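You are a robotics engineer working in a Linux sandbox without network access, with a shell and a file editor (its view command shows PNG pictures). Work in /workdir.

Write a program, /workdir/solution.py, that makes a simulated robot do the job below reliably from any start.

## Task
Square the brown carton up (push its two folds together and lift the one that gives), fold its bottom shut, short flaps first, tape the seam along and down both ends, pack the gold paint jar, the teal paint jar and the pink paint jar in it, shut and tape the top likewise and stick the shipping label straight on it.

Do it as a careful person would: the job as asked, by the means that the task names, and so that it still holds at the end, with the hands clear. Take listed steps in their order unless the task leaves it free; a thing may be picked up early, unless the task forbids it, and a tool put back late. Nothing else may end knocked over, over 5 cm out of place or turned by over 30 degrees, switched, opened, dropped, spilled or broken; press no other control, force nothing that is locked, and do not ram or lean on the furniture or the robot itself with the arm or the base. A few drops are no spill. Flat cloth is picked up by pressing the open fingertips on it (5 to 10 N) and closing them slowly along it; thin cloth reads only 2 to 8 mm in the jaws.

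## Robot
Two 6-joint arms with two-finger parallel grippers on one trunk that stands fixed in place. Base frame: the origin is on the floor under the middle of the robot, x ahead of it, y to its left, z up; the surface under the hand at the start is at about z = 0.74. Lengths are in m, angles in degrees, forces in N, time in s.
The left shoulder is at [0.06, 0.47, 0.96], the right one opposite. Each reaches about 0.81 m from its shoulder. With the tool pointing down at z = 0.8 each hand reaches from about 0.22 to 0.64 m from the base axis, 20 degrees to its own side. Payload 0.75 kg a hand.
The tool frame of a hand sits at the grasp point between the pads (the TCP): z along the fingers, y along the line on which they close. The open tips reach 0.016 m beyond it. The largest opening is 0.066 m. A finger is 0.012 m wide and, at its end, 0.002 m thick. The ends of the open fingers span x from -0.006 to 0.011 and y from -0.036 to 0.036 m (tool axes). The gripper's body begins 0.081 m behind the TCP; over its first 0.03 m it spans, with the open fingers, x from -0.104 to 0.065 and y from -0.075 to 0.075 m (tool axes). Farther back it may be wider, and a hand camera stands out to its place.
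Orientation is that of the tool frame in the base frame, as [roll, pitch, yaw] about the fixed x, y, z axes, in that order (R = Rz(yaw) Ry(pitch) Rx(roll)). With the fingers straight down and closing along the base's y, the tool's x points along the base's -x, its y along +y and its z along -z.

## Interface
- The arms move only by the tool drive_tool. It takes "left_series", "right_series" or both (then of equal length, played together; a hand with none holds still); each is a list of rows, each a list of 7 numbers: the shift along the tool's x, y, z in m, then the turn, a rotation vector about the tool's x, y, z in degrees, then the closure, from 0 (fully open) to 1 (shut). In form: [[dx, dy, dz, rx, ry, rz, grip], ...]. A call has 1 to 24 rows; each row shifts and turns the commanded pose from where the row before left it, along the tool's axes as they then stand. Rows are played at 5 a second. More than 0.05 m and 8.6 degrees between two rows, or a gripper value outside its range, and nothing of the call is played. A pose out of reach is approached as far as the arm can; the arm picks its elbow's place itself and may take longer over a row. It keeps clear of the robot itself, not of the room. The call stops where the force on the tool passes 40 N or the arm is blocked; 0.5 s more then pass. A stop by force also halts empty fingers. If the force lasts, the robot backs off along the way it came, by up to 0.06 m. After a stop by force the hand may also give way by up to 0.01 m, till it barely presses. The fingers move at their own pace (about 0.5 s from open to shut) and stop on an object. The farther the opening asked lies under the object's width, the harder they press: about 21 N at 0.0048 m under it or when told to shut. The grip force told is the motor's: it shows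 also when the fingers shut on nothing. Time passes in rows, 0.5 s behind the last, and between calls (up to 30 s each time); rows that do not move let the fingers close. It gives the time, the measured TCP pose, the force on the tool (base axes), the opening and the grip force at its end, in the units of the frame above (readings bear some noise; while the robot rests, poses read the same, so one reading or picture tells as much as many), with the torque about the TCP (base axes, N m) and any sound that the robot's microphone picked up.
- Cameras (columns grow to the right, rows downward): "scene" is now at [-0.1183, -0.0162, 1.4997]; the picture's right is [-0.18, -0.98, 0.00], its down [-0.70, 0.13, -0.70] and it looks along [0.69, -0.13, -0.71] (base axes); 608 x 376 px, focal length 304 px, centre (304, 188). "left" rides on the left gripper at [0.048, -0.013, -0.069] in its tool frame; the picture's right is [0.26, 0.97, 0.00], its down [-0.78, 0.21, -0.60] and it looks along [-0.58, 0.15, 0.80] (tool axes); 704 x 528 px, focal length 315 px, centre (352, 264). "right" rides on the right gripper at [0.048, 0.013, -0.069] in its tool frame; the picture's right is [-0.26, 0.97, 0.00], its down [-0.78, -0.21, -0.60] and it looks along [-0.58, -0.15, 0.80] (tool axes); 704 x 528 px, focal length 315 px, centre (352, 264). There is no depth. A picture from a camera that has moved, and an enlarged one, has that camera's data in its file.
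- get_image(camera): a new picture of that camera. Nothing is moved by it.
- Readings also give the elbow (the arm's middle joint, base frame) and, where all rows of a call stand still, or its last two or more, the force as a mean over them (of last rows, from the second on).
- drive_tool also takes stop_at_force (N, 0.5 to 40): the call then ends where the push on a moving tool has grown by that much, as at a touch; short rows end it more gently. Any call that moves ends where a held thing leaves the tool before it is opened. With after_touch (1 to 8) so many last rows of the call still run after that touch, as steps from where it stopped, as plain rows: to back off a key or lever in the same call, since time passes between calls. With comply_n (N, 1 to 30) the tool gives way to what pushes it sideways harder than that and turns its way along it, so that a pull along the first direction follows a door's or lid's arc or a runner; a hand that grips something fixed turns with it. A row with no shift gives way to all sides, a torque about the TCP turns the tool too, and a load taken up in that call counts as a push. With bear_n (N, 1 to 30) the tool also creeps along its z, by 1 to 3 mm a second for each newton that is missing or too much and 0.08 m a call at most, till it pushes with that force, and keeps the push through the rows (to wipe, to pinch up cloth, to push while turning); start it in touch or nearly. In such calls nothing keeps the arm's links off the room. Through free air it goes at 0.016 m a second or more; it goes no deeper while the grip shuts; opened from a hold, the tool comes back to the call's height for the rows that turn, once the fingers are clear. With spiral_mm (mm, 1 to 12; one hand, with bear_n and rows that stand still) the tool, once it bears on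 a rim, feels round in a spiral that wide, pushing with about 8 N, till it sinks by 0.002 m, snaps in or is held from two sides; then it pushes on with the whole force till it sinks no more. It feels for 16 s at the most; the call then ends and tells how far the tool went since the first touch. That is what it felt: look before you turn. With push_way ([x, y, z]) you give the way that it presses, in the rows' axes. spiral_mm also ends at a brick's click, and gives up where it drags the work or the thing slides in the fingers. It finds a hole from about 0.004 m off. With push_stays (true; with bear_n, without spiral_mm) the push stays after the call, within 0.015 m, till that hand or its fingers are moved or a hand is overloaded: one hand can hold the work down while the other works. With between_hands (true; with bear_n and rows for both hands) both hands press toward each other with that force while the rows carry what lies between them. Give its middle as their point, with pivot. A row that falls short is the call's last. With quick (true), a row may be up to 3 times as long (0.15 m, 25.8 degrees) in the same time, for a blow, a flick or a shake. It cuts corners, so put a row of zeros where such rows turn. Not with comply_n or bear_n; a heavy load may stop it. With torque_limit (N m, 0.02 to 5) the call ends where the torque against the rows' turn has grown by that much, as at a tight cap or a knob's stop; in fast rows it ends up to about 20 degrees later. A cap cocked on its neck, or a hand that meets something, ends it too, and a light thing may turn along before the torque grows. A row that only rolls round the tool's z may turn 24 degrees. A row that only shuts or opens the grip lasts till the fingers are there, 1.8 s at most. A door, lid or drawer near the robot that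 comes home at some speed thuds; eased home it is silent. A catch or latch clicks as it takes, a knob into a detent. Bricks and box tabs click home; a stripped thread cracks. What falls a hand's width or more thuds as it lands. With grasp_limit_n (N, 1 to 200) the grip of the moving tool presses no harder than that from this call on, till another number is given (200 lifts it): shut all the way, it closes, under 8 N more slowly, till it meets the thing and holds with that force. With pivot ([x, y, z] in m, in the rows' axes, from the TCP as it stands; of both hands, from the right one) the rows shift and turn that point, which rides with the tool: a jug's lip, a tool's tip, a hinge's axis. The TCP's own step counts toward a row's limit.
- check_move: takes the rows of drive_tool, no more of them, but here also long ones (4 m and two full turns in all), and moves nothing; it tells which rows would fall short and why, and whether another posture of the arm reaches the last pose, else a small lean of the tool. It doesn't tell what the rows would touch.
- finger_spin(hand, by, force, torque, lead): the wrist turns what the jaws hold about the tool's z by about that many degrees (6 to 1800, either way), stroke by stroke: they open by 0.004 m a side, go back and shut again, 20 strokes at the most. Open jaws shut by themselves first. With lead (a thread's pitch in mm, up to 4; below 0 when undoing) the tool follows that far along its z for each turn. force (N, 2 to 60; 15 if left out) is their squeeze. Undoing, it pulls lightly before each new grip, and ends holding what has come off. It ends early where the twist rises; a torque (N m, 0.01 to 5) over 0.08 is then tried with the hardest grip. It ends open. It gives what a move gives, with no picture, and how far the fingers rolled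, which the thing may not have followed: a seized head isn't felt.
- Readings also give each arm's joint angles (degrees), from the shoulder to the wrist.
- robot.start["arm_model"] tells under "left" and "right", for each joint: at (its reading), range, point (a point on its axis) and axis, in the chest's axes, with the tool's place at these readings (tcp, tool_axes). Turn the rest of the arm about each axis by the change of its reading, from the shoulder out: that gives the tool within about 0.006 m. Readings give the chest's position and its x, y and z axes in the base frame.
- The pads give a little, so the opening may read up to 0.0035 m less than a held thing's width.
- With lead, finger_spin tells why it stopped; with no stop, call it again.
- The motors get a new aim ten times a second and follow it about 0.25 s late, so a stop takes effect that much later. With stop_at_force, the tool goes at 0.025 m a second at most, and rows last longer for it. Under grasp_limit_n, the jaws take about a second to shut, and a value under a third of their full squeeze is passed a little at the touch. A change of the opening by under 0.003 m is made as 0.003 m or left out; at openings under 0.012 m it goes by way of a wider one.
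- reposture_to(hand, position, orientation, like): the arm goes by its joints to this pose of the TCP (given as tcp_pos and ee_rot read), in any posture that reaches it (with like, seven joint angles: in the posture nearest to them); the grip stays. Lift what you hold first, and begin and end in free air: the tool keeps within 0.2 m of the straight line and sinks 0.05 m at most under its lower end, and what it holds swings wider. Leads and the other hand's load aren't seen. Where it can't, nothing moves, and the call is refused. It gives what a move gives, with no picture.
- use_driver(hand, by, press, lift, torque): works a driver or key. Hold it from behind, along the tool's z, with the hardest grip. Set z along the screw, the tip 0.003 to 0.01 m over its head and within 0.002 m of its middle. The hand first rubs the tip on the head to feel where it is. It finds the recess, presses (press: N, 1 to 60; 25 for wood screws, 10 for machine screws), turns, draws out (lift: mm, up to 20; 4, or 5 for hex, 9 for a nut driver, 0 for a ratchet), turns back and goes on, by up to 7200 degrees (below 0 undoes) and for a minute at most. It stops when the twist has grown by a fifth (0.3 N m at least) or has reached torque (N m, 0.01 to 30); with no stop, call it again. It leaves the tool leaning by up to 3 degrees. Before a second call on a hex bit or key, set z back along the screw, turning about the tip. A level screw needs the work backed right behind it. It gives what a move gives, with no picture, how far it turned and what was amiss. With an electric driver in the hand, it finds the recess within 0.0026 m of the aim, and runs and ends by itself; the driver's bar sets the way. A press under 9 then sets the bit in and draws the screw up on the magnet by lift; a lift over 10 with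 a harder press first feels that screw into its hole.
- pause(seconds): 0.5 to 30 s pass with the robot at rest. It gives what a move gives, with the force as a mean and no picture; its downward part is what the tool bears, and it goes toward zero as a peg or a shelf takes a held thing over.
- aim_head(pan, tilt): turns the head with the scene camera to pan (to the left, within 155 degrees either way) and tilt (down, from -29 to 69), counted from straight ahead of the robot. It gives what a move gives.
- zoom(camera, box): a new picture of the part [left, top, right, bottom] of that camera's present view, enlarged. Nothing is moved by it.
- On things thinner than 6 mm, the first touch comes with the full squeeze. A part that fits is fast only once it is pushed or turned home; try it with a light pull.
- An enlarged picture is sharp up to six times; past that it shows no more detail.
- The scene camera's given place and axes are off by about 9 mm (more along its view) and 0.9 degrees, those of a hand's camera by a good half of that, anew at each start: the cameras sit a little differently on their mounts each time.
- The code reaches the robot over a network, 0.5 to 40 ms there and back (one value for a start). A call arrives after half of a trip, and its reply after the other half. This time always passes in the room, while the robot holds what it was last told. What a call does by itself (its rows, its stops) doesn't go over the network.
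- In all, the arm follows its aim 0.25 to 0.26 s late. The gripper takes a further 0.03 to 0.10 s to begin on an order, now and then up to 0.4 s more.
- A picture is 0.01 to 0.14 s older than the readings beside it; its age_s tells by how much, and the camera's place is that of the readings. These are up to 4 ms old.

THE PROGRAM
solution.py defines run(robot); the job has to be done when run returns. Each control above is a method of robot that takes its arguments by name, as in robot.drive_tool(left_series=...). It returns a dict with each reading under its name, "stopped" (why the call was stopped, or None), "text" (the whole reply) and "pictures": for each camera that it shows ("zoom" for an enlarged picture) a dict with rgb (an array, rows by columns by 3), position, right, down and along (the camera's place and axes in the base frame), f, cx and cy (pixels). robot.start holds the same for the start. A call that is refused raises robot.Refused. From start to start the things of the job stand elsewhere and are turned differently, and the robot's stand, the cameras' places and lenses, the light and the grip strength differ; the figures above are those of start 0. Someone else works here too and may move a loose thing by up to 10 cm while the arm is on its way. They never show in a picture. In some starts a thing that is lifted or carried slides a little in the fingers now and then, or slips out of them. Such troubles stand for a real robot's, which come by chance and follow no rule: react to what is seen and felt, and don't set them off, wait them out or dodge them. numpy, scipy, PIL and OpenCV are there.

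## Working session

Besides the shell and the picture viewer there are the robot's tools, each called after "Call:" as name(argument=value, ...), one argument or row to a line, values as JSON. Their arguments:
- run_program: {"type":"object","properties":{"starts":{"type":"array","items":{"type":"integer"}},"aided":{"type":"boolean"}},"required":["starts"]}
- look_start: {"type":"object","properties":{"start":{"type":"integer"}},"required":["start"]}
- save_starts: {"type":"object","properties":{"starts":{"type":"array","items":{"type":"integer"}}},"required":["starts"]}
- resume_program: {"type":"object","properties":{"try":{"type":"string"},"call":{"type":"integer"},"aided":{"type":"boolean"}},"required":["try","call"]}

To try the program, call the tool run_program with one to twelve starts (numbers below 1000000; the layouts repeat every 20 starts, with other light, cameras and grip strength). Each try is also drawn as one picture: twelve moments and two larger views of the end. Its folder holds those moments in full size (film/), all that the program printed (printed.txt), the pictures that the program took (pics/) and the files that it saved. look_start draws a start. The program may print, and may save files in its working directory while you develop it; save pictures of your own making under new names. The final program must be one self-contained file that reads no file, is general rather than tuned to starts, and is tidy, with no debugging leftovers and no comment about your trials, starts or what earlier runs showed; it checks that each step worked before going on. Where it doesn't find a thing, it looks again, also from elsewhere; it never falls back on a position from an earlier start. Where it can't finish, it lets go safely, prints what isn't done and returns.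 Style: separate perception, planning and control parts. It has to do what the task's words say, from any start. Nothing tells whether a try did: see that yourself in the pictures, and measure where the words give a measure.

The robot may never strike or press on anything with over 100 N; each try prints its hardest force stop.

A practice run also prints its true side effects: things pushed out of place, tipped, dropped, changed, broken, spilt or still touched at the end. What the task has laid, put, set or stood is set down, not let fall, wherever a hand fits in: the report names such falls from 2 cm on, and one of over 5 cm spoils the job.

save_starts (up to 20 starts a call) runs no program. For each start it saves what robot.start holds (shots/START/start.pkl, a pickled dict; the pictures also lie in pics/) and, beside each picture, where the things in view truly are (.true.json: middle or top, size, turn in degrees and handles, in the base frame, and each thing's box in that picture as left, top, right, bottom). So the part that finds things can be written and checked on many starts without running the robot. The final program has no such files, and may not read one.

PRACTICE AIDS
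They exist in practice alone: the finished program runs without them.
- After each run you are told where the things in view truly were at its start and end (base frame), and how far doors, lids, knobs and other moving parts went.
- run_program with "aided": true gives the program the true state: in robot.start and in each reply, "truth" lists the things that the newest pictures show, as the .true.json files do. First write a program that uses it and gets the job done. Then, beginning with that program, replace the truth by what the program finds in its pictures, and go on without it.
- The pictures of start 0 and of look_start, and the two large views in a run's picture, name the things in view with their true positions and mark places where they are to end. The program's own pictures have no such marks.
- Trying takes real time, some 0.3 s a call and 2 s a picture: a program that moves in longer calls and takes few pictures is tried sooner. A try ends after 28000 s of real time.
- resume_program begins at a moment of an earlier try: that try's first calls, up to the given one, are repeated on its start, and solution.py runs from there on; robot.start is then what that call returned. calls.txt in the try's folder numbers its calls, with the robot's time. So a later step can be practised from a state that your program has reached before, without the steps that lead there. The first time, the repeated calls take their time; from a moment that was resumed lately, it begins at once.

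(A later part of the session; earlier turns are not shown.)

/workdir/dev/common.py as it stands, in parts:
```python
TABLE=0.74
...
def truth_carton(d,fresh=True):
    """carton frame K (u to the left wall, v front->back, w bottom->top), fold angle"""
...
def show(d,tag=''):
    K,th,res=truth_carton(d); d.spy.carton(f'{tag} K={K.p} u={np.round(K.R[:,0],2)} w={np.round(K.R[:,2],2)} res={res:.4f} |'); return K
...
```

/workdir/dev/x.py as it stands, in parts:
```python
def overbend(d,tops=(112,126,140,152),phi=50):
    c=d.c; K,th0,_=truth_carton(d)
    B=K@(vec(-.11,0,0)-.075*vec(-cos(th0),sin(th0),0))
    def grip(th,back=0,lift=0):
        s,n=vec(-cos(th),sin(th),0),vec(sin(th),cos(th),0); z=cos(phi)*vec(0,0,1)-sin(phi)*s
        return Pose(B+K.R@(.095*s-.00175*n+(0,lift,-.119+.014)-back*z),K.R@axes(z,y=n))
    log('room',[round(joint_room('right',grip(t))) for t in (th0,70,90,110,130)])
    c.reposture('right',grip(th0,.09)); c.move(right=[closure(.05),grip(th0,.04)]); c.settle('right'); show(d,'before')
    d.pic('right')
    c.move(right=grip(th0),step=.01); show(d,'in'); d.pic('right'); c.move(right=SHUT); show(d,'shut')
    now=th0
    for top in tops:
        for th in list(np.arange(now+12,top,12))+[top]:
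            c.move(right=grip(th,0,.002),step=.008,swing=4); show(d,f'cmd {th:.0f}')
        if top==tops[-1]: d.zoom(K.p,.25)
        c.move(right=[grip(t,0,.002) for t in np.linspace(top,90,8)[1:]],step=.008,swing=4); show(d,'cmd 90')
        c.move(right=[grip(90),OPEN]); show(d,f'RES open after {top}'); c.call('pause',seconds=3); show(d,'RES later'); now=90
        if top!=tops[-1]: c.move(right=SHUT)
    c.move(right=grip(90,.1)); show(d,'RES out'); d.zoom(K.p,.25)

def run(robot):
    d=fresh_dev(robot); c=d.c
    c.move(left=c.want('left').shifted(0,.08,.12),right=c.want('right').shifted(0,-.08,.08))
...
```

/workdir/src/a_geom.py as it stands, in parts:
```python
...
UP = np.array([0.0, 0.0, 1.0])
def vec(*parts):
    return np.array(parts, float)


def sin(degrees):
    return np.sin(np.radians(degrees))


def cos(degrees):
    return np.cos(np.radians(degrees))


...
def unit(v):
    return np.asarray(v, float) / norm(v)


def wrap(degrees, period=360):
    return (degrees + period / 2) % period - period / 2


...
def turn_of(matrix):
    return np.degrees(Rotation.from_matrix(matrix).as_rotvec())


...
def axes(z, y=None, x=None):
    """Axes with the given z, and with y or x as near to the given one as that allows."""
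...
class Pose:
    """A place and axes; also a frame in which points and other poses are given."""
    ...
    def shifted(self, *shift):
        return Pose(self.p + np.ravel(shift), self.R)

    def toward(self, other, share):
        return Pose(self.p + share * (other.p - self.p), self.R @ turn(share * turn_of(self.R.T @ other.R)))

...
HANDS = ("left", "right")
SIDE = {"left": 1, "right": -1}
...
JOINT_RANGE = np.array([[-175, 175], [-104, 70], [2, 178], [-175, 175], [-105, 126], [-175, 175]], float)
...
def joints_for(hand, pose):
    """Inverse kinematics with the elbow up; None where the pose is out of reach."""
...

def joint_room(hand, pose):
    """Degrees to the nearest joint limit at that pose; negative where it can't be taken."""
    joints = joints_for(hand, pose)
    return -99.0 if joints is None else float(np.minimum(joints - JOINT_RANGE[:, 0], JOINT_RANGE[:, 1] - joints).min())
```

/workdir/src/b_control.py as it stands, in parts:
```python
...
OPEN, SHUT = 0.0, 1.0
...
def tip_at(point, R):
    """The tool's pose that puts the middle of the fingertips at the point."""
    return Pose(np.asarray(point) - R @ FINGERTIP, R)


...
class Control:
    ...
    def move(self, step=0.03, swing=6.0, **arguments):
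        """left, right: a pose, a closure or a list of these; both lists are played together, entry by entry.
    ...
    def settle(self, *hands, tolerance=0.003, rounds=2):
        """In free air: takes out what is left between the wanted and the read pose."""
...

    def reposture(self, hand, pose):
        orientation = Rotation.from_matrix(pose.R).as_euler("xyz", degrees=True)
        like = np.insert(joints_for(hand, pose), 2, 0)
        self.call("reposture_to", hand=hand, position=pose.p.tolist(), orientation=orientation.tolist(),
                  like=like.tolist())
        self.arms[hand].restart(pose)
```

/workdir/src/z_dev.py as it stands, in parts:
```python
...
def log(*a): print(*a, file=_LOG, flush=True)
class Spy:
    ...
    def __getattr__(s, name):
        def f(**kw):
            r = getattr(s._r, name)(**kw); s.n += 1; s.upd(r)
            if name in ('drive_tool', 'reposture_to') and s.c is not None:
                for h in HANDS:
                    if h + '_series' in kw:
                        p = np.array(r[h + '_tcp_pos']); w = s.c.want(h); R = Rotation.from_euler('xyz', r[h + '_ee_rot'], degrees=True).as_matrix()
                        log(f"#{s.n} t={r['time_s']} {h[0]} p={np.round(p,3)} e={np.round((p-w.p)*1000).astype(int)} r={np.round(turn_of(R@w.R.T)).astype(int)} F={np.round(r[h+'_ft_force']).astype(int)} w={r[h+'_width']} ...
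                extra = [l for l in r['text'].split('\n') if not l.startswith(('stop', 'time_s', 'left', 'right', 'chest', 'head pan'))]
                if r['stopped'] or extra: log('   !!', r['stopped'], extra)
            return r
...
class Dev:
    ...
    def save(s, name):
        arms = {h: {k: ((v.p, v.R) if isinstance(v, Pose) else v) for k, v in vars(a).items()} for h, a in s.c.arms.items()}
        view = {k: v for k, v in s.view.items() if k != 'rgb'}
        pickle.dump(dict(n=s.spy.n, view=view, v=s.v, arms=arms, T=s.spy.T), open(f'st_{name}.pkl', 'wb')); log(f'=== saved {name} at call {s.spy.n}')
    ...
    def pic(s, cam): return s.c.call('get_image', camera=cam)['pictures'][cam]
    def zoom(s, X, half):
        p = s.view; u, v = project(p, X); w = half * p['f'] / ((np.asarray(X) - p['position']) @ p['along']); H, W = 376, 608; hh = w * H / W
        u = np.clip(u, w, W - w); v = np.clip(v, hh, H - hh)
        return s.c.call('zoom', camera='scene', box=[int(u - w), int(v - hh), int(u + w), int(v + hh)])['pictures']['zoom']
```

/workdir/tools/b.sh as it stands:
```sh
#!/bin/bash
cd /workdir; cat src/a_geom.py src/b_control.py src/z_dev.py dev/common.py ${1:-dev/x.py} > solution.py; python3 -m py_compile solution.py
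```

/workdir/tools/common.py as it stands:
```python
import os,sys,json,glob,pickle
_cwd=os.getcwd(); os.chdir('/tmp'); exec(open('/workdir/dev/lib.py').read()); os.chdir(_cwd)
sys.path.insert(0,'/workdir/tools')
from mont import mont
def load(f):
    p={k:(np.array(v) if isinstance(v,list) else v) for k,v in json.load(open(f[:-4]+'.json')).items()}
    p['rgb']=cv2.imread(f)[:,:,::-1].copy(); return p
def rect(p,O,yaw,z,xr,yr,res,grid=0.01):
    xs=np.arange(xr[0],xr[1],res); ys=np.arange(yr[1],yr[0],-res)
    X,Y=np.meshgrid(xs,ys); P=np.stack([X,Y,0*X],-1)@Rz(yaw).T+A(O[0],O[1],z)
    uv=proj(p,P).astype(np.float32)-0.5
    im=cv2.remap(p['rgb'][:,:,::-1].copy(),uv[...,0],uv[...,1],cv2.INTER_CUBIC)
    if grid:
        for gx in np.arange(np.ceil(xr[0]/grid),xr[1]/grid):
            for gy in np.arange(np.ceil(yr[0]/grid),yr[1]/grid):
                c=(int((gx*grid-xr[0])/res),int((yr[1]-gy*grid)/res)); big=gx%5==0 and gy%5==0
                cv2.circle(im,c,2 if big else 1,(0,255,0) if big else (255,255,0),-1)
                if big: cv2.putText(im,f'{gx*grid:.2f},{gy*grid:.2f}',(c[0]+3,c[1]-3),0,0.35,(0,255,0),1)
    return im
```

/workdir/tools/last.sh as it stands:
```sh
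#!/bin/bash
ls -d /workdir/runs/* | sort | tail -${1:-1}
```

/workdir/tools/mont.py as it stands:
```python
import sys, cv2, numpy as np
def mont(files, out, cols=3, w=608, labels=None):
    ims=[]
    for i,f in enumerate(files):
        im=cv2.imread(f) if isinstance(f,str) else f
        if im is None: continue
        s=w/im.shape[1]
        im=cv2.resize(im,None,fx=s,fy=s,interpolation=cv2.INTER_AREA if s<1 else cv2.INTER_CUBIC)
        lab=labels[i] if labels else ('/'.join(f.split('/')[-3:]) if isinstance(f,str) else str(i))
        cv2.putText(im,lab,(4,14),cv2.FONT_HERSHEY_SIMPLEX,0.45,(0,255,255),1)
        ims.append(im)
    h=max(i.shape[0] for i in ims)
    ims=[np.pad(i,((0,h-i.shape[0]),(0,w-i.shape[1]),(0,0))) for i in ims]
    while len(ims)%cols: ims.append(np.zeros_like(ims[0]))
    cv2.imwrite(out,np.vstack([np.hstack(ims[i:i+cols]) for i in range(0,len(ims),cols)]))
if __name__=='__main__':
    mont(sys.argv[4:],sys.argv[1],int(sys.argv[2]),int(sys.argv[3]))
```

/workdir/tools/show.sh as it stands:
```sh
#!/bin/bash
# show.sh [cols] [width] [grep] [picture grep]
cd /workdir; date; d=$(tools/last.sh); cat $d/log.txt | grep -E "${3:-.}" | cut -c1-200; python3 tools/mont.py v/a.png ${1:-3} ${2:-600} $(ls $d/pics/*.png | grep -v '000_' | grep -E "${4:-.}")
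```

```bash
cd /workdir && tools/show.sh 2 500 'TRUTH|saved|!!|room \[' 'zoom|right' | sed -E 's/C\[.*tilt[0-9]+//; s/res=[0-9.]+//'
```

```text
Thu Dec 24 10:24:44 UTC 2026
room [24, 15, 47, 34, 17]
   TRUTH before K=[ 0.4012 -0.0238  0.8063] u=[-0.06  1.   -0.  ] w=[ 1.    0.06 -0.  ]  |  bw=123 lw=57 rw=57
   TRUTH in K=[ 0.4044 -0.0241  0.806 ] u=[-0.08  1.    0.  ] w=[ 1.    0.08 -0.  ]  |  bw=124 lw=56 rw=56
   TRUTH shut K=[ 0.406  -0.0203  0.8066] u=[-0.07  1.   -0.  ] w=[ 1.    0.07 -0.  ]  |  bw=124 lw=56 rbf=1 rw=56
   TRUTH cmd 69 K=[ 0.4063 -0.0101  0.8121] u=[-0.07  1.   -0.02] w=[ 1.    0.07 -0.  ]  |  bw=118 lw=62 rw=62
   TRUTH cmd 81 K=[ 0.4063 -0.0092  0.8125] u=[-0.07  1.   -0.02] w=[ 1.    0.07 -0.  ]  |  bw=118 lw=62 rw=62
   TRUTH cmd 93 K=[ 0.4063 -0.0087  0.8126] u=[-0.07  1.   -0.02] w=[ 1.    0.07 -0.  ]  |  bw=118 lw=62 rw=62
   TRUTH cmd 105 K=[ 0.4058 -0.0082  0.8128] u=[-0.07  1.   -0.02] w=[ 1.    0.07 -0.  ]  |  bw=118 lw=62 rw=62
   TRUTH cmd 112 K=[ 0.4058 -0.0075  0.813 ] u=[-0.07  1.   -0.02] w=[1.   0.07 0.  ]  |  bw=118 lw=62 rw=62
   TRUTH cmd 90 K=[ 0.4141 -0.0347  0.8005] u=[-0.06  1.   -0.07] w=[ 1.    0.06 -0.01]  |  bw=143 lw=37 rbf=-1 rw=37
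   TRUTH RES open after 112 K=[ 0.4144 -0.034   0.7955] u=[-0.07  1.    0.  ] w=[1.   0.07 0.  ]  |  bw=136 lw=44 rw=44
   TRUTH RES later K=[ 0.4144 -0.034   0.7955] u=[-0.07  1.    0.  ] w=[1.   0.07 0.  ]  |  bw=136 lw=44 rw=44
   TRUTH cmd 102 K=[ 0.4119 -0.0251  0.8044] u=[-0.06  1.    0.  ] w=[ 1.    0.06 -0.01]  |  bw=126 lw=54 rbf=-1 rw=54
   TRUTH cmd 114 K=[ 0.4115 -0.0128  0.8116] u=[-0.06  1.   -0.  ] w=[1.   0.06 0.  ]  |  bw=116 lw=64 rbf=-1 rw=64
   TRUTH cmd 126 K=[ 0.4116 -0.0123  0.8115] u=[-0.06  1.   -0.  ] w=[1.   0.06 0.  ]  |  bw=116 lw=64 rbf=-1 rw=64
   TRUTH cmd 90 K=[ 0.4212 -0.044   0.7964] u=[-0.04  1.   -0.05] w=[ 1.    0.04 -0.02]  |  bw=145 lw=35 rbf=-1 rw=35
   TRUTH RES open after 126 K=[ 0.4189 -0.0448  0.7907] u=[-0.04  1.    0.  ] w=[1.   0.04 0.  ]  |  bw=141 lw=39 rw=39
   TRUTH RES later K=[ 0.4189 -0.0448  0.7907] u=[-0.04  1.    0.  ] w=[1.   0.04 0.  ]  |  bw=141 lw=39 rw=39
   TRUTH cmd 102 K=[ 0.4169 -0.0375  0.8023] u=[-0.03  1.   -0.  ] w=[ 1.    0.03 -0.01]  |  bw=130 lw=50 rbf=-1 rw=50
   TRUTH cmd 114 K=[ 0.4166 -0.0215  0.8123] u=[-0.02  1.   -0.02] w=[1.   0.02 0.01]  |  bw=119 lw=61 rbf=-1 rw=61
   TRUTH cmd 126 K=[ 0.4169 -0.0182  0.8143] u=[-0.03  1.   -0.02] w=[1.   0.03 0.01]  |  bw=117 lw=63 rbf=-1 rw=63
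   TRUTH cmd 138 K=[ 0.417  -0.0178  0.8143] u=[-0.03  1.   -0.02] w=[1.   0.03 0.01]  |  bw=117 lw=63 rbf=-1 rw=63
   TRUTH cmd 140 K=[ 0.4156 -0.0146  0.8147] u=[-0.03  1.   -0.03] w=[1.   0.03 0.01]  |  bw=118 lw=62 rbf=-1 rw=62
   TRUTH cmd 90 K=[ 0.4252 -0.0532  0.7966] u=[-0.02  1.   -0.03] w=[ 1.    0.02 -0.03]  |  bw=144 lw=36 rbf=-1 rw=36
   TRUTH RES open after 140 K=[ 0.4223 -0.0531  0.7915] u=[-0.02  1.    0.  ] w=[1.   0.02 0.  ]  |  bw=141 lw=39 rw=39
   TRUTH RES later K=[ 0.4223 -0.0531  0.7915] u=[-0.02  1.    0.  ] w=[1.   0.02 0.  ]  |  bw=141 lw=39 rw=39
   TRUTH cmd 102 K=[ 0.4202 -0.0445  0.8028] u=[-0.01  1.   -0.01] w=[ 1.    0.01 -0.  ]  |  bw=130 lw=50 rbf=-2 rw=50
   TRUTH cmd 114 K=[ 0.42   -0.0287  0.8128] u=[-0.01  1.   -0.02] w=[1.   0.01 0.  ]  |  bw=119 lw=61 rbf=-1 rw=61
   TRUTH cmd 126 K=[ 0.4206 -0.0249  0.8149] u=[-0.01  1.   -0.03] w=[1.   0.01 0.01]  |  bw=118 lw=62 rbf=-1 rw=62
   TRUTH cmd 138 K=[ 0.4208 -0.0246  0.8147] u=[-0.01  1.   -0.03] w=[1.   0.01 0.01]  |  bw=118 lw=62 rbf=-1 rw=62
   TRUTH cmd 150 K=[ 0.4208 -0.024   0.8148] u=[-0.01  1.   -0.03] w=[1.   0.01 0.01]  |  bw=118 lw=62 rbf=-1 rw=62
   TRUTH cmd 152 K=[ 0.4209 -0.0232  0.8151] u=[-0.01  1.   -0.03] w=[1.   0.01 0.01]  |  bw=118 lw=62 rbf=-1 rw=62
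   TRUTH cmd 90 K=[ 0.4276 -0.0602  0.797 ] u=[-0.02  1.   -0.  ] w=[ 1.    0.02 -0.05]  |  bw=140 lw=40 rbf=-1 rw=40
   TRUTH RES open after 152 K=[ 0.4239 -0.0593  0.7925] u=[-0.03  1.    0.  ] w=[ 1.    0.03 -0.  ]  |  bw=140 lw=40 rw=40
   TRUTH RES later K=[ 0.4239 -0.0593  0.7925] u=[-0.03  1.    0.  ] w=[ 1.    0.03 -0.  ]  |  bw=140 lw=40 rw=40
   TRUTH RES out K=[ 0.4239 -0.0593  0.7925] u=[-0.03  1.    0.  ] w=[ 1.    0.03 -0.  ]  |  bw=140 lw=40 rw=40
=== saved square at call 46
```

View /workdir/v/a.png

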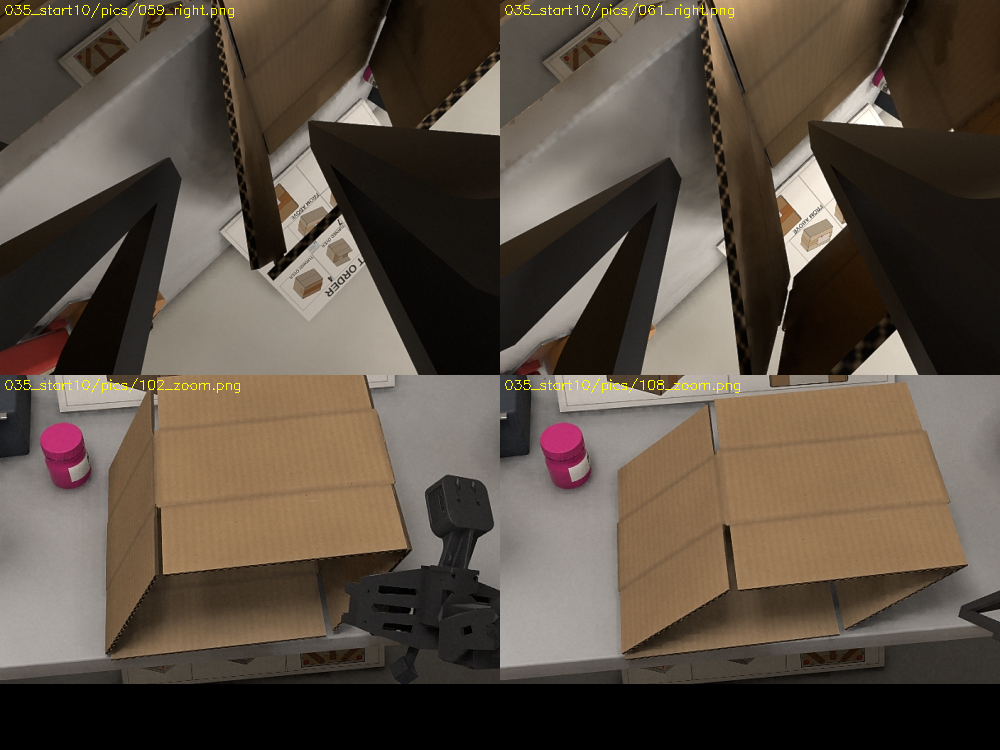

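```bash
cd /workdir && grep -E '^#' runs/035_start10/log.txt | sed -n 3,14p | cut -c1-150; sed -n 48,52p runs/035_start10/calls.txt | cut -c1-400
```

```text
#5 t=73.5 r p=[ 0.279 -0.171  0.848] e=[0 0 0] r=[0 0 0] F=[-4 -6  4] w=0.0503 g=0 room=18
#7 t=75.2 r p=[ 0.303 -0.152  0.822] e=[-1  1  0] r=[0 0 0] F=[-4 -7  5] w=0.0503 g=0 room=24
#9 t=76.1 r p=[ 0.305 -0.152  0.822] e=[1 1 0] r=[0 0 0] F=[-4 -7  4] w=0.0025 g=22 room=24
#10 t=77.3 r p=[ 0.304 -0.142  0.828] e=[ 1 -7 -6] r=[6 0 0] F=[-1 -2 -6] w=0.0025 g=22 room=11
#11 t=78.0 r p=[ 0.304 -0.141  0.829] e=[  3 -25 -11] r=[17  1  0] F=[-2 -4 -5] w=0.0025 g=22 room=45
#12 t=78.7 r p=[ 0.304 -0.141  0.829] e=[  4 -45 -12] r=[29  2  0] F=[ 0 -1 -3] w=0.0025 g=22 room=45
#13 t=79.4 r p=[ 0.304 -0.14   0.829] e=[  4 -64  -9] r=[41  3  0] F=[-2 -4  0] w=0.0025 g=22 room=38
#14 t=80.1 r p=[ 0.304 -0.14   0.829] e=[  5 -75  -5] r=[49  3  0] F=[-2 -5  0] w=0.0025 g=22 room=32
#15 t=82.4 r p=[ 0.311 -0.168  0.82 ] e=[ 10 -67 -21] r=[51  2  1] F=[2 5 4] w=0.0025 g=22 room=47
#16 t=83.7 r p=[ 0.307 -0.164  0.807] e=[  6 -64 -32] r=[49  3  1] F=[-2 -6  6] w=0.066 g=0 room=47
#18 t=88.3 r p=[ 0.307 -0.164  0.806] e=[  6 -63 -32] r=[49  3  1] F=[-2 -5  5] w=0.0025 g=22 room=47
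#19 t=89.8 r p=[ 0.304 -0.155  0.815] e=[  5 -74 -24] r=[48  3  0] F=[-1 -4 -8] w=0.0025 g=22 room=40
48 75.2 s get_image
49 76.1 s drive_tool
50 77.3 s drive_tool
51 78.0 s drive_tool
52 78.7 s drive_tool
```

```bash
cd /workdir && cat > /tmp/t.py <<'E'
exec(open('/workdir/src/a_geom.py').read())
np.set_printoptions(precision=0,suppress=True,linewidth=200)
for B in (vec(.403,-.093,.7437),vec(.39,-.2,.7437),vec(.39,-.3,.7437)):
  print(B)
  for phi in (50,65):
    for th in (57,63,69,81,93,112,140):
        s,n=vec(0,-cos(th),sin(th)),vec(0,sin(th),cos(th)); z=cos(phi)*vec(1,0,0)-sin(phi)*s
        print(phi,th,joints_for('right',Pose(B+.095*s+(-.105,0,0),axes(z,y=n))))
E
python3 /tmp/t.py
```

```text
[ 0. -0.  1.]
50 57 [  66.   18.  139. -130.   32. -158.]
50 63 [  67.   17.  135. -111.   30. -178.]
50 69 [ 69.  17. 130. -93.  30. 161.]
50 81 [ 72.  21. 119. -67.  39. 129.]
50 93 [ 74.  27. 107. -54.  51. 111.]
50 112 [ 77.  40.  86. -47.  72.  91.]
50 140 [ 79.  68.  45. -50. 103.  64.]
65 57 [  56.   14.  137. -160.   12. -138.]
65 63 [ 59.  13. 133. -98.   9. 161.]
65 69 [ 61.  14. 127. -56.  15. 118.]
65 81 [ 65.  19. 116. -37.  33.  97.]
65 93 [ 69.  26. 102. -32.  50.  89.]
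65 112 [ 72.  41.  78. -31.  76.  79.]
65 140 None
[ 0. -0.  1.]
50 57 [  54.    9.  159. -154.   40. -141.]
50 63 [  58.    7.  156. -137.   33. -158.]
50 69 [  62.    6.  152. -118.   30. -178.]
50 81 [ 67.   8. 142. -83.  33. 145.]
50 93 [ 71.  13. 132. -64.  44. 122.]
50 112 [ 75.  26. 115. -52.  62. 102.]
50 140 [ 78.  47.  89. -49.  87.  82.]
65 57 [  40.    4.  156.  163.   20. -114.]
65 63 [  46.    2.  152. -174.   10. -134.]
65 69 [ 51.   1. 148. -94.   7. 148.]
65 81 [ 58.   5. 138. -46.  23. 101.]
65 93 [ 64.  11. 127. -39.  40.  93.]
65 112 [ 69.  25. 108. -35.  63.  86.]
65 140 [ 74.  50.  79. -37.  94.  74.]
[ 0. -0.  1.]
50 57 [  20.    6.  172.  167.   48. -134.]
50 63 [  31.   -0.  170. -177.   37. -142.]
50 69 [  40.   -3.  167. -155.   29. -159.]
50 81 [  54.   -3.  160. -106.   28.  157.]
50 93 [ 62.   2. 151. -79.  37. 131.]
50 112 [ 70.  15. 136. -61.  53. 110.]
50 140 [ 75.  37. 114. -53.  76.  92.]
65 57 [  8.  -1. 164. 119.  29. -99.]
65 63 [ 18.  -6. 163. 121.  18. -94.]
65 69 [ 27.  -8. 160. 121.   7. -88.]
65 81 [ 42.  -7. 153. -48.  14.  89.]
65 93 [ 53.  -1. 145. -45.  31.  90.]
65 112 [ 63.  13. 130. -42.  53.  88.]
65 140 [ 70.  37. 107. -40.  80.  81.]
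```

```bash
cd /workdir && python3 - <<'E'
s=open('src/a_geom.py').read()
i=s.index('def joint_room')
s=s[:i]+'''def joint_room(hand, *poses, flipped=False):
    """Degrees to the nearest joint limit along the poses, played one after another; negative where the arm can't.

    The wrist has two postures for each pose, and keeps the one that it begins in.
    """
    room, last = 180.0, None
    for pose in poses:
        joints = joints_for(hand, pose)
        if joints is None:
            return -99.0
        joints = flip_wrist(joints) if flipped else joints
        last = joints if last is None else last + wrap(joints - last)
        room = min(room, np.minimum(last - JOINT_RANGE[:, 0], JOINT_RANGE[:, 1] - last).min())
    return float(room)


def flip_wrist(joints):
    return wrap(joints * vec(1, 1, 1, 1, -1, 1) + vec(0, 0, 0, 180, 0, 180))


'''
open('src/a_geom.py','w').write(s)
s=open('src/b_control.py').read()
s=s.replace("def reposture(self, hand, pose):","def reposture(self, hand, pose, flipped=False):")
s=s.replace("like = np.insert(joints_for(hand, pose), 2, 0)","joints = joints_for(hand, pose)\n        like = np.insert(flip_wrist(joints) if flipped else joints, 2, 0)")
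open('src/b_control.py','w').write(s)
s=open('src/z_dev.py').read()
s=s.replace("if not l.startswith(('stop', 'time_s', 'left', 'right', 'chest', 'head pan'))]","if l.split(':')[0].replace('left_','').replace('right_','') not in ('stopped','time_s','tcp_pos','ee_rot','ft_force','ft_torque','width','gripper_force','joint angles','elbow','chest position','chest axes','head pan, tilt')]")
open('src/z_dev.py','w').write(s)
s=open('dev/x.py').read()
s=s.replace("c.reposture('right',grip(th0,.09));","c.reposture('right',grip(th0,.09),flipped=True);").replace("(112,126,140,152),phi=50","(100,115,128,140),phi=47")
s=s.replace("d.pic('right')\n","\n").replace("d.pic('right'); ","")
s=s.replace("np.arange(now+12,top,12)","np.arange(now+20,top-5,20)")
s=s.replace("        if top!=tops[-1]: c.move(right=SHUT)","""        if top!=tops[-1]:
            th=truth_carton(d)[1]
            if th<80:
                c.move(right=[grip(t) for t in (80,70,60)],step=.005); show(d,'RES lowered to 60'); now=truth_carton(d)[1]; c.move(right=grip(now))
            c.move(right=SHUT)""")
open('dev/x.py','w').write(s)
E
tools/b.sh
```

```text
(no output)
```

Call:
resume_program(
  try="runs/034_start10",
  call=40,
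  aided=true,
)

```text
start 10: the program ran to its end; ended at 150 s after 44 calls; force stops 0; side effects: none; picture: runs/036_start10/film.png
truly, at the start (base frame, m): brown carton middle [0.402, 0.021, 0.742], turned -88.0 degrees; gold paint jar middle [0.402, 0.213, 0.772], turned -104.0 degrees; brown carton inside top [0.36, 0.02, 0.818], turned -88.0 degrees; teal paint jar middle [0.441, 0.288, 0.772], turned -21.0 degrees; pink paint jar middle [0.544, 0.166, 0.772], turned 41.0 degrees; shipping label middle [0.601, 0.278, 0.815], turned -87.0 degrees; brown carton back bottom flap middle [0.32, -0.131, 0.751], turned to 0.0 degrees (shut 90.0, open 0.0); brown carton back wall middle [0.406, -0.129, 0.751], turned to 178.0 degrees (shut 90.0, open 0.0); brown carton front bottom flap middle [0.316, 0.019, 0.742], turned to 0.0 degrees (shut 90.0, open 0.0); brown carton left bottom flap middle [0.319, 0.054, 0.748], turned to 0.0 degrees (shut 90.0, open 0.0); brown carton left wall middle [0.401, 0.056, 0.748], turned to 2.0 degrees (shut 90.0, open 0.0); brown carton back top flap middle [0.492, -0.127, 0.751], turned to 0.0 degrees (shut 90.0, open 0.0); brown carton front top flap middle [0.488, 0.023, 0.742], turned to 0.0 degrees (shut 90.0, open 0.0); brown carton left top flap middle [0.484, 0.058, 0.748], turned to 0.0 degrees (shut 90.0, open 0.0); purple t-shirt middle [0.449, 0.453, 0.761], its own corners (two of the hem, then the upper outer ends) [[0.406, 0.445, 0.745], [0.392, 0.472, 0.742], [0.435, 0.408, 0.741], [0.392, 0.527, 0.741]], the middle of its top edge [0.488, 0.442, 0.746], 27% lying open; label feeder middle [0.627, 0.279, 0.777], turned -87.0 degrees
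truly, at the end (base frame, m): brown carton middle [0.419, 0.019, 0.742], turned -87.0 degrees; gold paint jar middle [0.337, 0.337, 0.772], turned -93.0 degrees; brown carton inside top [0.377, 0.017, 0.818], turned -87.0 degrees; teal paint jar middle [0.502, 0.326, 0.772], turned -21.0 degrees; pink paint jar middle [0.554, 0.181, 0.772], turned 31.0 degrees; shipping label middle [0.601, 0.278, 0.815], turned -87.0 degrees; brown carton back bottom flap middle [0.333, -0.004, 0.894], turned to 0.0 degrees (shut 90.0, open 0.0); brown carton left wall middle [0.413, 0.121, 0.818], turned to 83.0 degrees (shut 90.0, open 0.0); brown carton right bottom flap middle [0.343, -0.106, 0.818], turned to -0.2 degrees (shut 90.0, open 0.0); brown carton left bottom flap middle [0.331, 0.117, 0.818], turned to 0.0 degrees (shut 90.0, open 0.0); brown carton left top flap middle [0.496, 0.125, 0.818], turned to 1.2 degrees (shut 90.0, open 0.0); brown carton back wall middle [0.42, 0.001, 0.894], turned to 97.0 degrees (shut 90.0, open 0.0); brown carton right wall middle [0.425, -0.102, 0.818], turned to 83.0 degrees (shut 90.0, open 0.0); brown carton front bottom flap middle [0.333, 0.014, 0.743], turned to 1.3 degrees (shut 90.0, open 0.0); brown carton back top flap middle [0.506, 0.005, 0.894], turned to 0.1 degrees (shut 90.0, open 0.0); brown carton front top flap middle [0.505, 0.023, 0.742], turned to 0.4 degrees (shut 90.0, open 0.0)
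truly, parts that move: brown carton back bottom flap turns from 90 (shut) to 0 (open) degrees: 0 at the start, 0 to 0 on the way, 0 at the end; brown carton back wall turns from 90 (shut) to 0 (open) degrees: 178 at the start, 45 to 178 on the way, 97 at the end; brown carton front bottom flap turns from 90 (shut) to 0 (open) degrees: 0 at the start, 0 to 2.4 on the way, 1.3 at the end; brown carton left bottom flap turns from 90 (shut) to 0 (open) degrees: 0 at the start, 0 to 0 on the way, 0 at the end; brown carton left wall turns from 90 (shut) to 0 (open) degrees: 2 at the start, 2 to 135 on the way, 83 at the end; brown carton back top flap turns from 90 (shut) to 0 (open) degrees: 0 at the start, 0 to 0.1 on the way, 0.1 at the end; brown carton front top flap turns from 90 (shut) to 0 (open) degrees: 0 at the start, 0 to 0.4 on the way, 0.4 at the end; brown carton left top flap turns from 90 (shut) to 0 (open) degrees: 0 at the start, 0 to 1.2 on the way, 1.2 at the end
```

```bash
cd /workdir && tools/show.sh 2 500 'TRUTH|saved|!!|room \[' 'zoom|right' | sed -E 's/C\[.*tilt[0-9]+//; s/res=[0-9.]+//; s/w=\[[^]]*\]//; s/bw=[0-9]+//' | head -60
```

```text
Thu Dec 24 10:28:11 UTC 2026
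   !! None ["left joints allow a turn about the tool's z of: [140.0, -200.0]", "right joints allow a turn about the tool's z of: [170.0, -180.0]"]
room [22, 11, 46, 34, 18]
   !! None ["right joints allow a turn about the tool's z of: [100.0, -180.0]"]
   TRUTH before K=[ 0.4011 -0.0238  0.8062] u=[-0.06  1.   -0.  ]   |   lw=57 rw=57
   !! None ["right joints allow a turn about the tool's z of: [110.0, -150.0]"]
   TRUTH in K=[ 0.4077 -0.0242  0.806 ] u=[-0.1   0.99 -0.  ]   |   lw=56 rw=56
   !! None ['left_mean force: [5.09, -1.78, -4.67]', 'right_mean force: [-3.77, -4.96, 4.23]', "right joints allow a turn about the tool's z of: [110.0, -150.0]"]
   TRUTH shut K=[ 0.4115 -0.0132  0.8067] u=[-0.07  1.   -0.  ]   |   lw=56 rw=56
   !! None ["right joints allow a turn about the tool's z of: [140.0, -140.0]"]
   TRUTH cmd 77 K=[0.4118 0.0059 0.818 ] u=[-0.07  1.   -0.01]   |   lw=76 rw=76
   !! None ["right joints allow a turn about the tool's z of: [250.0, -100.0]"]
   TRUTH cmd 100 K=[0.4096 0.033  0.8194] u=[-0.07  1.   -0.02]   |   lw=98 rw=98
   !! None ["right joints allow a turn about the tool's z of: [230.0, -110.0]"]
   TRUTH cmd 90 K=[0.4106 0.0212 0.8205] u=[-0.07  1.   -0.01]   |   lw=89 rw=89
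   !! None ["right joints allow a turn about the tool's z of: [230.0, -110.0]"]
   TRUTH RES open after 100 K=[ 0.415  -0.0009  0.8135] u=[-0.04  1.   -0.  ]   |   lw=68 rbf=1 rw=68
   TRUTH RES later K=[ 0.415  -0.0015  0.8133] u=[-0.04  1.   -0.  ]   |   lw=68 rbf=1 rw=68
   !! None ["right joints allow a turn about the tool's z of: [110.0, -150.0]"]
   TRUTH RES lowered to 60 K=[ 0.4174 -0.0179  0.805 ] u=[-0.06  1.   -0.  ]   |   lw=55 rbf=1 rw=55
   !! None ["right joints allow a turn about the tool's z of: [110.0, -150.0]"]
   !! None ['left_mean force: [3.34, -1.05, -3.1]', 'right_mean force: [1.09, 3.34, 1.07]', "right joints allow a turn about the tool's z of: [110.0, -150.0]"]
   !! None ["right joints allow a turn about the tool's z of: [130.0, -140.0]"]
   TRUTH cmd 75 K=[0.4191 0.0023 0.8182] u=[-0.05  1.   -0.02]   |   fbf=1 lw=73 rw=73
   !! None ["right joints allow a turn about the tool's z of: [240.0, -100.0]"]
   TRUTH cmd 95 K=[0.418  0.0257 0.8219] u=[-0.05  1.   -0.02]   |   fbf=1 lw=92 rw=92
   !! None ["right joints allow a turn about the tool's z of: [160.0, -80.0]"]
   TRUTH cmd 115 K=[0.4158 0.0489 0.8155] u=[-0.05  1.   -0.02]   |   fbf=1 ltf=1 lw=112 rw=112
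   !! None ["right joints allow a turn about the tool's z of: [230.0, -110.0]"]
   TRUTH cmd 90 K=[0.4178 0.0196 0.8222] u=[-0.05  1.   -0.03]   |   fbf=1 ltf=1 lw=88 rw=88
   !! None ["right joints allow a turn about the tool's z of: [230.0, -110.0]"]
   TRUTH RES open after 115 K=[ 0.4211 -0.0038  0.813 ] u=[-0.04  1.    0.  ]   |   fbf=1 ltf=1 lw=67 rbf=1 rw=67
   TRUTH RES later K=[ 0.4212 -0.0044  0.8125] u=[-0.04  1.   -0.  ]   |   fbf=1 ltf=1 lw=67 rbf=1 rw=67
   !! None ["right joints allow a turn about the tool's z of: [110.0, -150.0]"]
   TRUTH RES lowered to 60 K=[ 0.4218 -0.0145  0.8072] u=[-0.04  1.   -0.  ]   |   fbf=1 ltf=1 lw=58 rbf=1 rw=58
   !! None ["right joints allow a turn about the tool's z of: [110.0, -150.0]"]
   !! None ['left_mean force: [2.35, -0.86, -2.15]', 'right_mean force: [2.46, 2.47, 3.78]', "right joints allow a turn about the tool's z of: [110.0, -150.0]"]
   !! None ["right joints allow a turn about the tool's z of: [210.0, -130.0]"]
   TRUTH cmd 78 K=[0.4207 0.0052 0.819 ] u=[-0.04  1.   -0.01]   |   fbf=1 ltf=1 lw=76 rbf=-1 rw=76
   !! None ["right joints allow a turn about the tool's z of: [240.0, -100.0]"]
   TRUTH cmd 98 K=[0.4186 0.0278 0.8206] u=[-0.03  1.   -0.01]   |   fbf=2 ltf=1 lw=96 rbf=-1 rw=96
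   !! None ["right joints allow a turn about the tool's z of: [160.0, -80.0]"]
   TRUTH cmd 118 K=[0.417  0.0503 0.814 ] u=[-0.03  1.   -0.01]   |   fbf=2 ltf=1 lw=116 rbf=-1 rw=116
   !! None ["right joints allow a turn about the tool's z of: [80.0, -50.0]"]
   TRUTH cmd 128 K=[0.4157 0.0611 0.808 ] u=[-0.03  1.   -0.02]   |   fbf=2 ltf=1 lw=126 rbf=-1 rw=126
   !! None ["right joints allow a turn about the tool's z of: [230.0, -110.0]"]
   TRUTH cmd 90 K=[0.4181 0.0185 0.8205] u=[-0.05  1.   -0.01]   |   fbf=1 ltf=1 lw=90 rw=90
   !! None ["right joints allow a turn about the tool's z of: [230.0, -110.0]"]
   TRUTH RES open after 128 K=[ 0.421  -0.0053  0.8147] u=[-0.05  1.   -0.  ]   |   fbf=1 ltf=1 lw=71 rw=71
   TRUTH RES later K=[ 0.421  -0.0055  0.8145] u=[-0.05  1.   -0.  ]   |   fbf=1 ltf=1 lw=71 rw=71
   !! None ["right joints allow a turn about the tool's z of: [110.0, -150.0]"]
   TRUTH RES lowered to 60 K=[ 0.4213 -0.0085  0.8135] u=[-0.05  1.   -0.  ]   |   fbf=1 ltf=1 lw=69 rw=69
   !! None ["right joints allow a turn about the tool's z of: [120.0, -160.0]"]
   !! None ['left_mean force: [1.12, -0.3, -1.38]', 'right_mean force: [-0.48, -2.45, -2.35]', "right joints allow a turn about the tool's z of: [120.0, -160.0]"]
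   !! None ["right joints allow a turn about the tool's z of: [230.0, -110.0]"]
   TRUTH cmd 89 K=[0.42   0.0166 0.82  ] u=[-0.04  1.   -0.01]   |   fbf=1 ltf=1 lw=87 rw=87
   !! None ["right joints allow a turn about the tool's z of: [170.0, -90.0]"]
   TRUTH cmd 109 K=[0.4181 0.0405 0.8172] u=[-0.04  1.   -0.01]   |   fbf=1 ltf=1 lw=107 rw=107
   !! None ["right joints allow a turn about the tool's z of: [80.0, -50.0]"]
   TRUTH cmd 129 K=[0.4158 0.062  0.8066] u=[-0.04  1.   -0.02]   |   fbf=1 ltf=1 lw=126 rw=126
```

```bash
cd /workdir
python3 - <<'E'
s=open('/workdir/src/z_dev.py').read()
s=s.replace("if l.split(':')[0]","if 'joints allow' not in l and 'mean force' not in l and l.split(':')[0]")
open('/workdir/src/z_dev.py','w').write(s)
E
cat >> dev/common.py <<'E'
def go(c,hand,pose,path=()):
    rooms=[joint_room(hand,pose,*path,flipped=f) for f in (False,True)]; f=rooms[1]>rooms[0]+15 and rooms[0]<20
    log('rooms',hand,np.round(rooms),f); c.reposture(hand,pose,flipped=f)
def hug(d,K,K2,half,squeeze=.008,beta=42,top=.16,centre=(0,0,0),axis=0,tag='hug'):
    """carry the carton from K to K2 between the open fingertips"""
    c=d.c; a=np.eye(3)[axis]*np.sign(K.R[1,axis]); dirn=unit(-K.R[2]-K2.R[2]); dirn=unit(dirn-a*(a@dirn))
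    def hand(h,C,gap,up=0):
        s=SIDE[h]; R=axes(-s*a*cos(beta)+dirn*sin(beta),x=dirn+s*a)
        return (C@Pose(vec(*centre)+s*a*(half+gap)-R@(-.006,0,.016),R)).shifted(0,0,up)
    mid=[K.toward(K2,t) for t in np.linspace(0,1,7)]
    path=[K.shifted(0,0,.02)]+[Pose((*P.p[:2],TABLE+.02+np.abs(P.R[2])@(.1135,.0785,.123)),P.R) for P in mid[1:-1]]+[K2.shifted(0,0,.02),K2]
    for h in HANDS: go(c,h,hand(h,K,.04,.1),[hand(h,C,0) for C in path])
    c.move(**{h:[OPEN,hand(h,K,.04),hand(h,K,.015)] for h in HANDS}); c.settle(*HANDS)
    for g in (0,-squeeze/2,-squeeze):
        c.move(**{h:hand(h,K,g) for h in HANDS},step=.005); show(d,f'{tag} gap {g}')
    for i,C in enumerate(path):
        c.move(**{h:hand(h,C,-squeeze) for h in HANDS},step=.012,swing=5); K_=show(d,f'{tag} {i}'); log('      off',np.round((K_.p-C.p)*1000),np.round(turn_of(K_.R@C.R.T)))
    c.move(**{h:[hand(h,K2,0),hand(h,K2,.04)] for h in HANDS},step=.008); show(d,f'RES {tag} released')
    c.move(**{h:hand(h,K2,.05,.12) for h in HANDS})
E
cat > dev/x.py <<'E'
def short_flaps(d,K,tops,w=-.044,r=.035):
    c=d.c; a=K.R[:,0]*np.sign(K.R[1,0]); rim=K@(0,0,w)
    def tip(h,ang,r=r,up=0,tilt=25):
        o=SIDE[h]*a; R=axes(-o*sin(tilt)-UP*cos(tilt),x=o)
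        return tip_at(rim+o*(.11-r*sin(ang)+.008*cos(ang))+UP*(r*cos(ang)+.008*sin(ang)+up),R)
    for h in HANDS: go(c,h,tip(h,-25,.06,.08),[tip(h,140)])
    c.move(**{h:[SHUT,tip(h,-25,.06)] for h in HANDS}); c.settle(*HANDS)
    for top in tops:
        for ang,rr in ((0,.05),(30,.045),(60,.04),(90,r),(top,r)):
            c.move(**{h:tip(h,ang,rr) for h in HANDS},step=.008); show(d,f'flap {ang}')
        d.zoom(rim,.2)
        c.move(**{h:[tip(h,t,.04) for t in (90,60,30)]+[tip(h,-10,.05)] for h in HANDS},step=.008); show(d,f'RES back from {top}')
    c.move(**{h:tip(h,-25,.08,.1) for h in HANDS})
def run(robot):
    d=Dev(robot,'/workdir/runs/036_start10/st_square.pkl'); c=d.c
    K=show(d,'start'); K2=Pose((.40,-.04,TABLE+.123),np.column_stack([(0,1,0),(1,0,0),(0,0,-1)]))
    hug(d,K,K2,.1135); d.save('tumbled'); K=show(d,'RES upright'); d.zoom(K.p,.25)
    short_flaps(d,K,(95,)); d.save('short95'); d.zoom(K.p,.25)
E
tools/b.sh; tail -1 runs/036_start10/log.txt
```

```text
=== saved square at call 44
```

```bash
cd /workdir && tail -2 runs/036_start10/calls.txt
```

```text
83 149.6 s drive_tool
84 149.6 s zoom
```

```bash
cd /workdir && sed -i "s#d=Dev(robot,'/workdir/runs/036_start10/st_square.pkl'); c=d.c#d=Dev(robot,'/workdir/runs/036_start10/st_square.pkl'); c=d.c; d.spy.n=84#" dev/x.py && tools/b.sh && cat > tools/s.sh <<'E'
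#!/bin/bash
# s.sh [log grep] [picture grep] [cols] [width]
cd /workdir; tools/show.sh ${3:-2} ${4:-500} "${1:-TRUTH|saved|!!|rooms|off}" "${2:-zoom}" | sed -E 's/C\[.*tilt[0-9]+//; s/res=[0-9.]+//; s/ bw=[0-9]+//; s/ rw=[0-9]+//; s/ +/ /g; s/TRUTH //'
E
chmod +x tools/s.sh
```

```text
(no output)
```

Call:
resume_program(
  try="runs/036_start10",
  call=84,
  aided=true,
)

```text
start 10: the program ran to its end; ended at 199 s after 29 calls; force stops 0; side effects: none; picture: runs/037_start10/film.png
truly, at the start (base frame, m): brown carton middle [0.402, 0.021, 0.742], turned -88.0 degrees; gold paint jar middle [0.402, 0.213, 0.772], turned -104.0 degrees; brown carton inside top [0.36, 0.02, 0.818], turned -88.0 degrees; teal paint jar middle [0.441, 0.288, 0.772], turned -21.0 degrees; pink paint jar middle [0.544, 0.166, 0.772], turned 41.0 degrees; shipping label middle [0.601, 0.278, 0.815], turned -87.0 degrees; brown carton back bottom flap middle [0.32, -0.131, 0.751], turned to 0.0 degrees (shut 90.0, open 0.0); brown carton back wall middle [0.406, -0.129, 0.751], turned to 178.0 degrees (shut 90.0, open 0.0); brown carton front bottom flap middle [0.316, 0.019, 0.742], turned to 0.0 degrees (shut 90.0, open 0.0); brown carton left bottom flap middle [0.319, 0.054, 0.748], turned to 0.0 degrees (shut 90.0, open 0.0); brown carton left wall middle [0.401, 0.056, 0.748], turned to 2.0 degrees (shut 90.0, open 0.0); brown carton back top flap middle [0.492, -0.127, 0.751], turned to 0.0 degrees (shut 90.0, open 0.0); brown carton front top flap middle [0.488, 0.023, 0.742], turned to 0.0 degrees (shut 90.0, open 0.0); brown carton left top flap middle [0.484, 0.058, 0.748], turned to 0.0 degrees (shut 90.0, open 0.0); purple t-shirt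 middle [0.449, 0.453, 0.761], its own corners (two of the hem, then the upper outer ends) [[0.406, 0.445, 0.745], [0.392, 0.472, 0.742], [0.435, 0.408, 0.741], [0.392, 0.527, 0.741]], the middle of its top edge [0.488, 0.442, 0.746], 27% lying open; label feeder middle [0.627, 0.279, 0.777], turned -87.0 degrees
truly, at the end (base frame, m): brown carton middle [0.453, 0.088, 0.742], turned -109.0 degrees; gold paint jar middle [0.337, 0.337, 0.772], turned -93.0 degrees; brown carton inside top [0.414, 0.102, 0.818], turned -109.0 degrees; teal paint jar middle [0.502, 0.326, 0.772], turned -21.0 degrees; pink paint jar middle [0.56, 0.192, 0.772], turned 38.0 degrees; shipping label middle [0.601, 0.278, 0.815], turned -87.0 degrees; brown carton left bottom flap middle [0.393, 0.164, 0.792], turned to 0.0 degrees (shut 90.0, open 0.0); brown carton back wall middle [0.414, -0.023, 0.838], turned to 141.8 degrees (shut 90.0, open 0.0); brown carton back bottom flap middle [0.333, 0.005, 0.838], turned to 0.3 degrees (shut 90.0, open 0.0); brown carton left wall middle [0.471, 0.137, 0.792], turned to 38.2 degrees (shut 90.0, open 0.0); brown carton right wall middle [0.397, -0.073, 0.789], turned to 38.2 degrees (shut 90.0, open 0.0); brown carton right bottom flap middle [0.319, -0.045, 0.789], turned to 0.7 degrees (shut 90.0, open 0.0); brown carton back top flap middle [0.496, -0.052, 0.838], turned to 0.1 degrees (shut 90.0, open 0.0); brown carton right top flap middle [0.475, -0.1, 0.788], turned to -0.1 degrees (shut 90.0, open 0.0); brown carton front bottom flap middle [0.372, 0.116, 0.742], turned to 1.0 degrees (shut 90.0, open 0.0); brown carton left top flap middle [0.548, 0.11, 0.791], turned to 0.6 degrees (shut 90.0, open 0.0)
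truly, parts that move: brown carton back bottom flap turns from 90 (shut) to 0 (open) degrees: 0 at the start, 0 to 0.3 on the way, 0.3 at the end; brown carton back wall turns from 90 (shut) to 0 (open) degrees: 178 at the start, 45 to 178 on the way, 141.8 at the end; brown carton front bottom flap turns from 90 (shut) to 0 (open) degrees: 0 at the start, 0 to 2.4 on the way, 1 at the end; brown carton left bottom flap turns from 90 (shut) to 0 (open) degrees: 0 at the start, 0 to 0 on the way, 0 at the end; brown carton left wall turns from 90 (shut) to 0 (open) degrees: 2 at the start, 2 to 135 on the way, 38.2 at the end; brown carton back top flap turns from 90 (shut) to 0 (open) degrees: 0 at the start, 0 to 0.1 on the way, 0.1 at the end; brown carton front top flap turns from 90 (shut) to 0 (open) degrees: 0 at the start, 0 to 0 on the way, 0 at the end; brown carton left top flap turns from 90 (shut) to 0 (open) degrees: 0 at the start, 0 to 1.2 on the way, 0.6 at the end
```

```bash
cd /workdir && tools/s.sh
```

```text
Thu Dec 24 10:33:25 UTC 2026
 start K=[0.4193 0.0097 0.818 ] u=[-0.05 1. -0. ] w=[ 1. 0.05 -0. ] | fbf=1 ltf=1 lw=83
rooms left [-117. 26.] True
rooms right [-109. 22.] True
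 hug gap 0 K=[0.4369 0.005 0.8447] u=[-0.2 0.95 -0.25] w=[0.98 0.21 0.01] | fbf=1 ltf=1 lw=63
 hug gap -0.004 K=[0.4406 0.0045 0.8508] u=[-0.23 0.92 -0.31] w=[ 0.97 0.24 -0. ] | fbf=1 ltf=1 lw=57
 hug gap -0.008 K=[0.4435 0.0035 0.8557] u=[-0.25 0.9 -0.36] w=[ 0.96 0.27 -0. ] | fbf=1 ltf=1 lw=53
 hug 0 K=[0.4408 0.0067 0.863 ] u=[-0.24 0.89 -0.38] w=[ 0.97 0.24 -0.06] | fbf=1 ltf=1 lw=53
 off [22. -3. 25.] [-23. -0. 11.]
 hug 1 K=[0.4425 0.0039 0.871 ] u=[-0.32 0.91 -0.27] w=[ 0.93 0.26 -0.25] | fbf=1 ltf=1 lw=53
 off [26. 2. 3.] [-16. -3. 17.]
 hug 2 K=[0.4363 0.0014 0.8673] u=[-0.27 0.93 -0.24] w=[ 0.94 0.21 -0.25] | fbf=1 ltf=1 lw=54
 off [ 23. 8. -23.] [-12. -17. 16.]
 hug 3 K=[0.428 0.0006 0.8535] u=[-0.17 0.97 -0.17] w=[ 0.97 0.14 -0.2 ] | fbf=1 ltf=1 lw=56
 off [ 18. 16. -50.] [ -7. -34. 11.]
 hug 4 K=[ 0.4157 -0.0054 0.835 ] u=[ 0.04 0.98 -0.18] w=[ 1. -0.04 -0.02] | fbf=1 ltf=1 lw=62 rbf=1
 off [ 9. 18. -72.] [-10. -59. 2.]
 hug 5 K=[ 0.4035 -0.0078 0.832 ] u=[ 0.12 0.97 -0.19] w=[ 0.99 -0.12 -0. ] | fbf=1 ltf=1 lw=54 rbf=1
 off [ 0. 24. -68.] [-14. -74. 0.]
 hug 6 K=[ 0.404 -0.0139 0.8285] u=[ 0.12 0.98 -0.19] w=[ 0.99 -0.12 -0. ] | fbf=1 ltf=1 lw=49 rbf=1
 off [ 4. 26. -54.] [-14. -89. 3.]
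 hug 7 K=[0.4059 0.0035 0.8195] u=[ 0.1 0.96 -0.24] w=[ 0.99 -0.1 0. ] | fbf=1 ltf=1 lw=27 rbf=1
 off [ 6. 44. -43.] [-16. -89. 7.]
 RES hug released K=[0.4011 0.0066 0.7975] u=[0.11 0.99 0. ] w=[ 0.99 -0.11 -0. ] | fbf=1 ltf=1 lw=46 rbf=1
=== saved tumbled at call 100
 RES upright K=[0.4011 0.0066 0.7975] u=[0.11 0.99 0. ] w=[ 0.99 -0.11 -0. ] | fbf=1 ltf=1 lw=46 rbf=1
rooms left [37. 21.] False
rooms right [39. 17.] False
 flap 0 K=[0.417 0.0229 0.7917] u=[0.23 0.97 0. ] w=[ 0.97 -0.23 -0. ] | fbf=1 ltf=1 lw=40 rbf=1
 flap 30 K=[0.4331 0.0313 0.7877] u=[0.34 0.94 0. ] w=[ 0.94 -0.34 0. ] | fbf=1 ltf=1 lw=36 rbf=1
 flap 60 K=[0.4319 0.0241 0.7795] u=[ 0.33 0.94 -0. ] w=[ 0.94 -0.33 0. ] | fbf=1 ltf=1 lw=28 rbf=1
 flap 90 K=[0.431 0.0213 0.771 ] u=[0.33 0.94 0. ] w=[ 0.94 -0.33 -0. ] | fbf=1 lw=21
 flap 95 K=[0.4309 0.0206 0.7693] u=[0.33 0.94 0. ] w=[ 0.94 -0.33 -0. ] | fbf=1 lw=20
 RES back from 95 K=[0.4338 0.0324 0.7901] u=[0.33 0.94 0. ] w=[ 0.94 -0.33 -0. ] | fbf=1 lw=38
=== saved short95 at call 112
```

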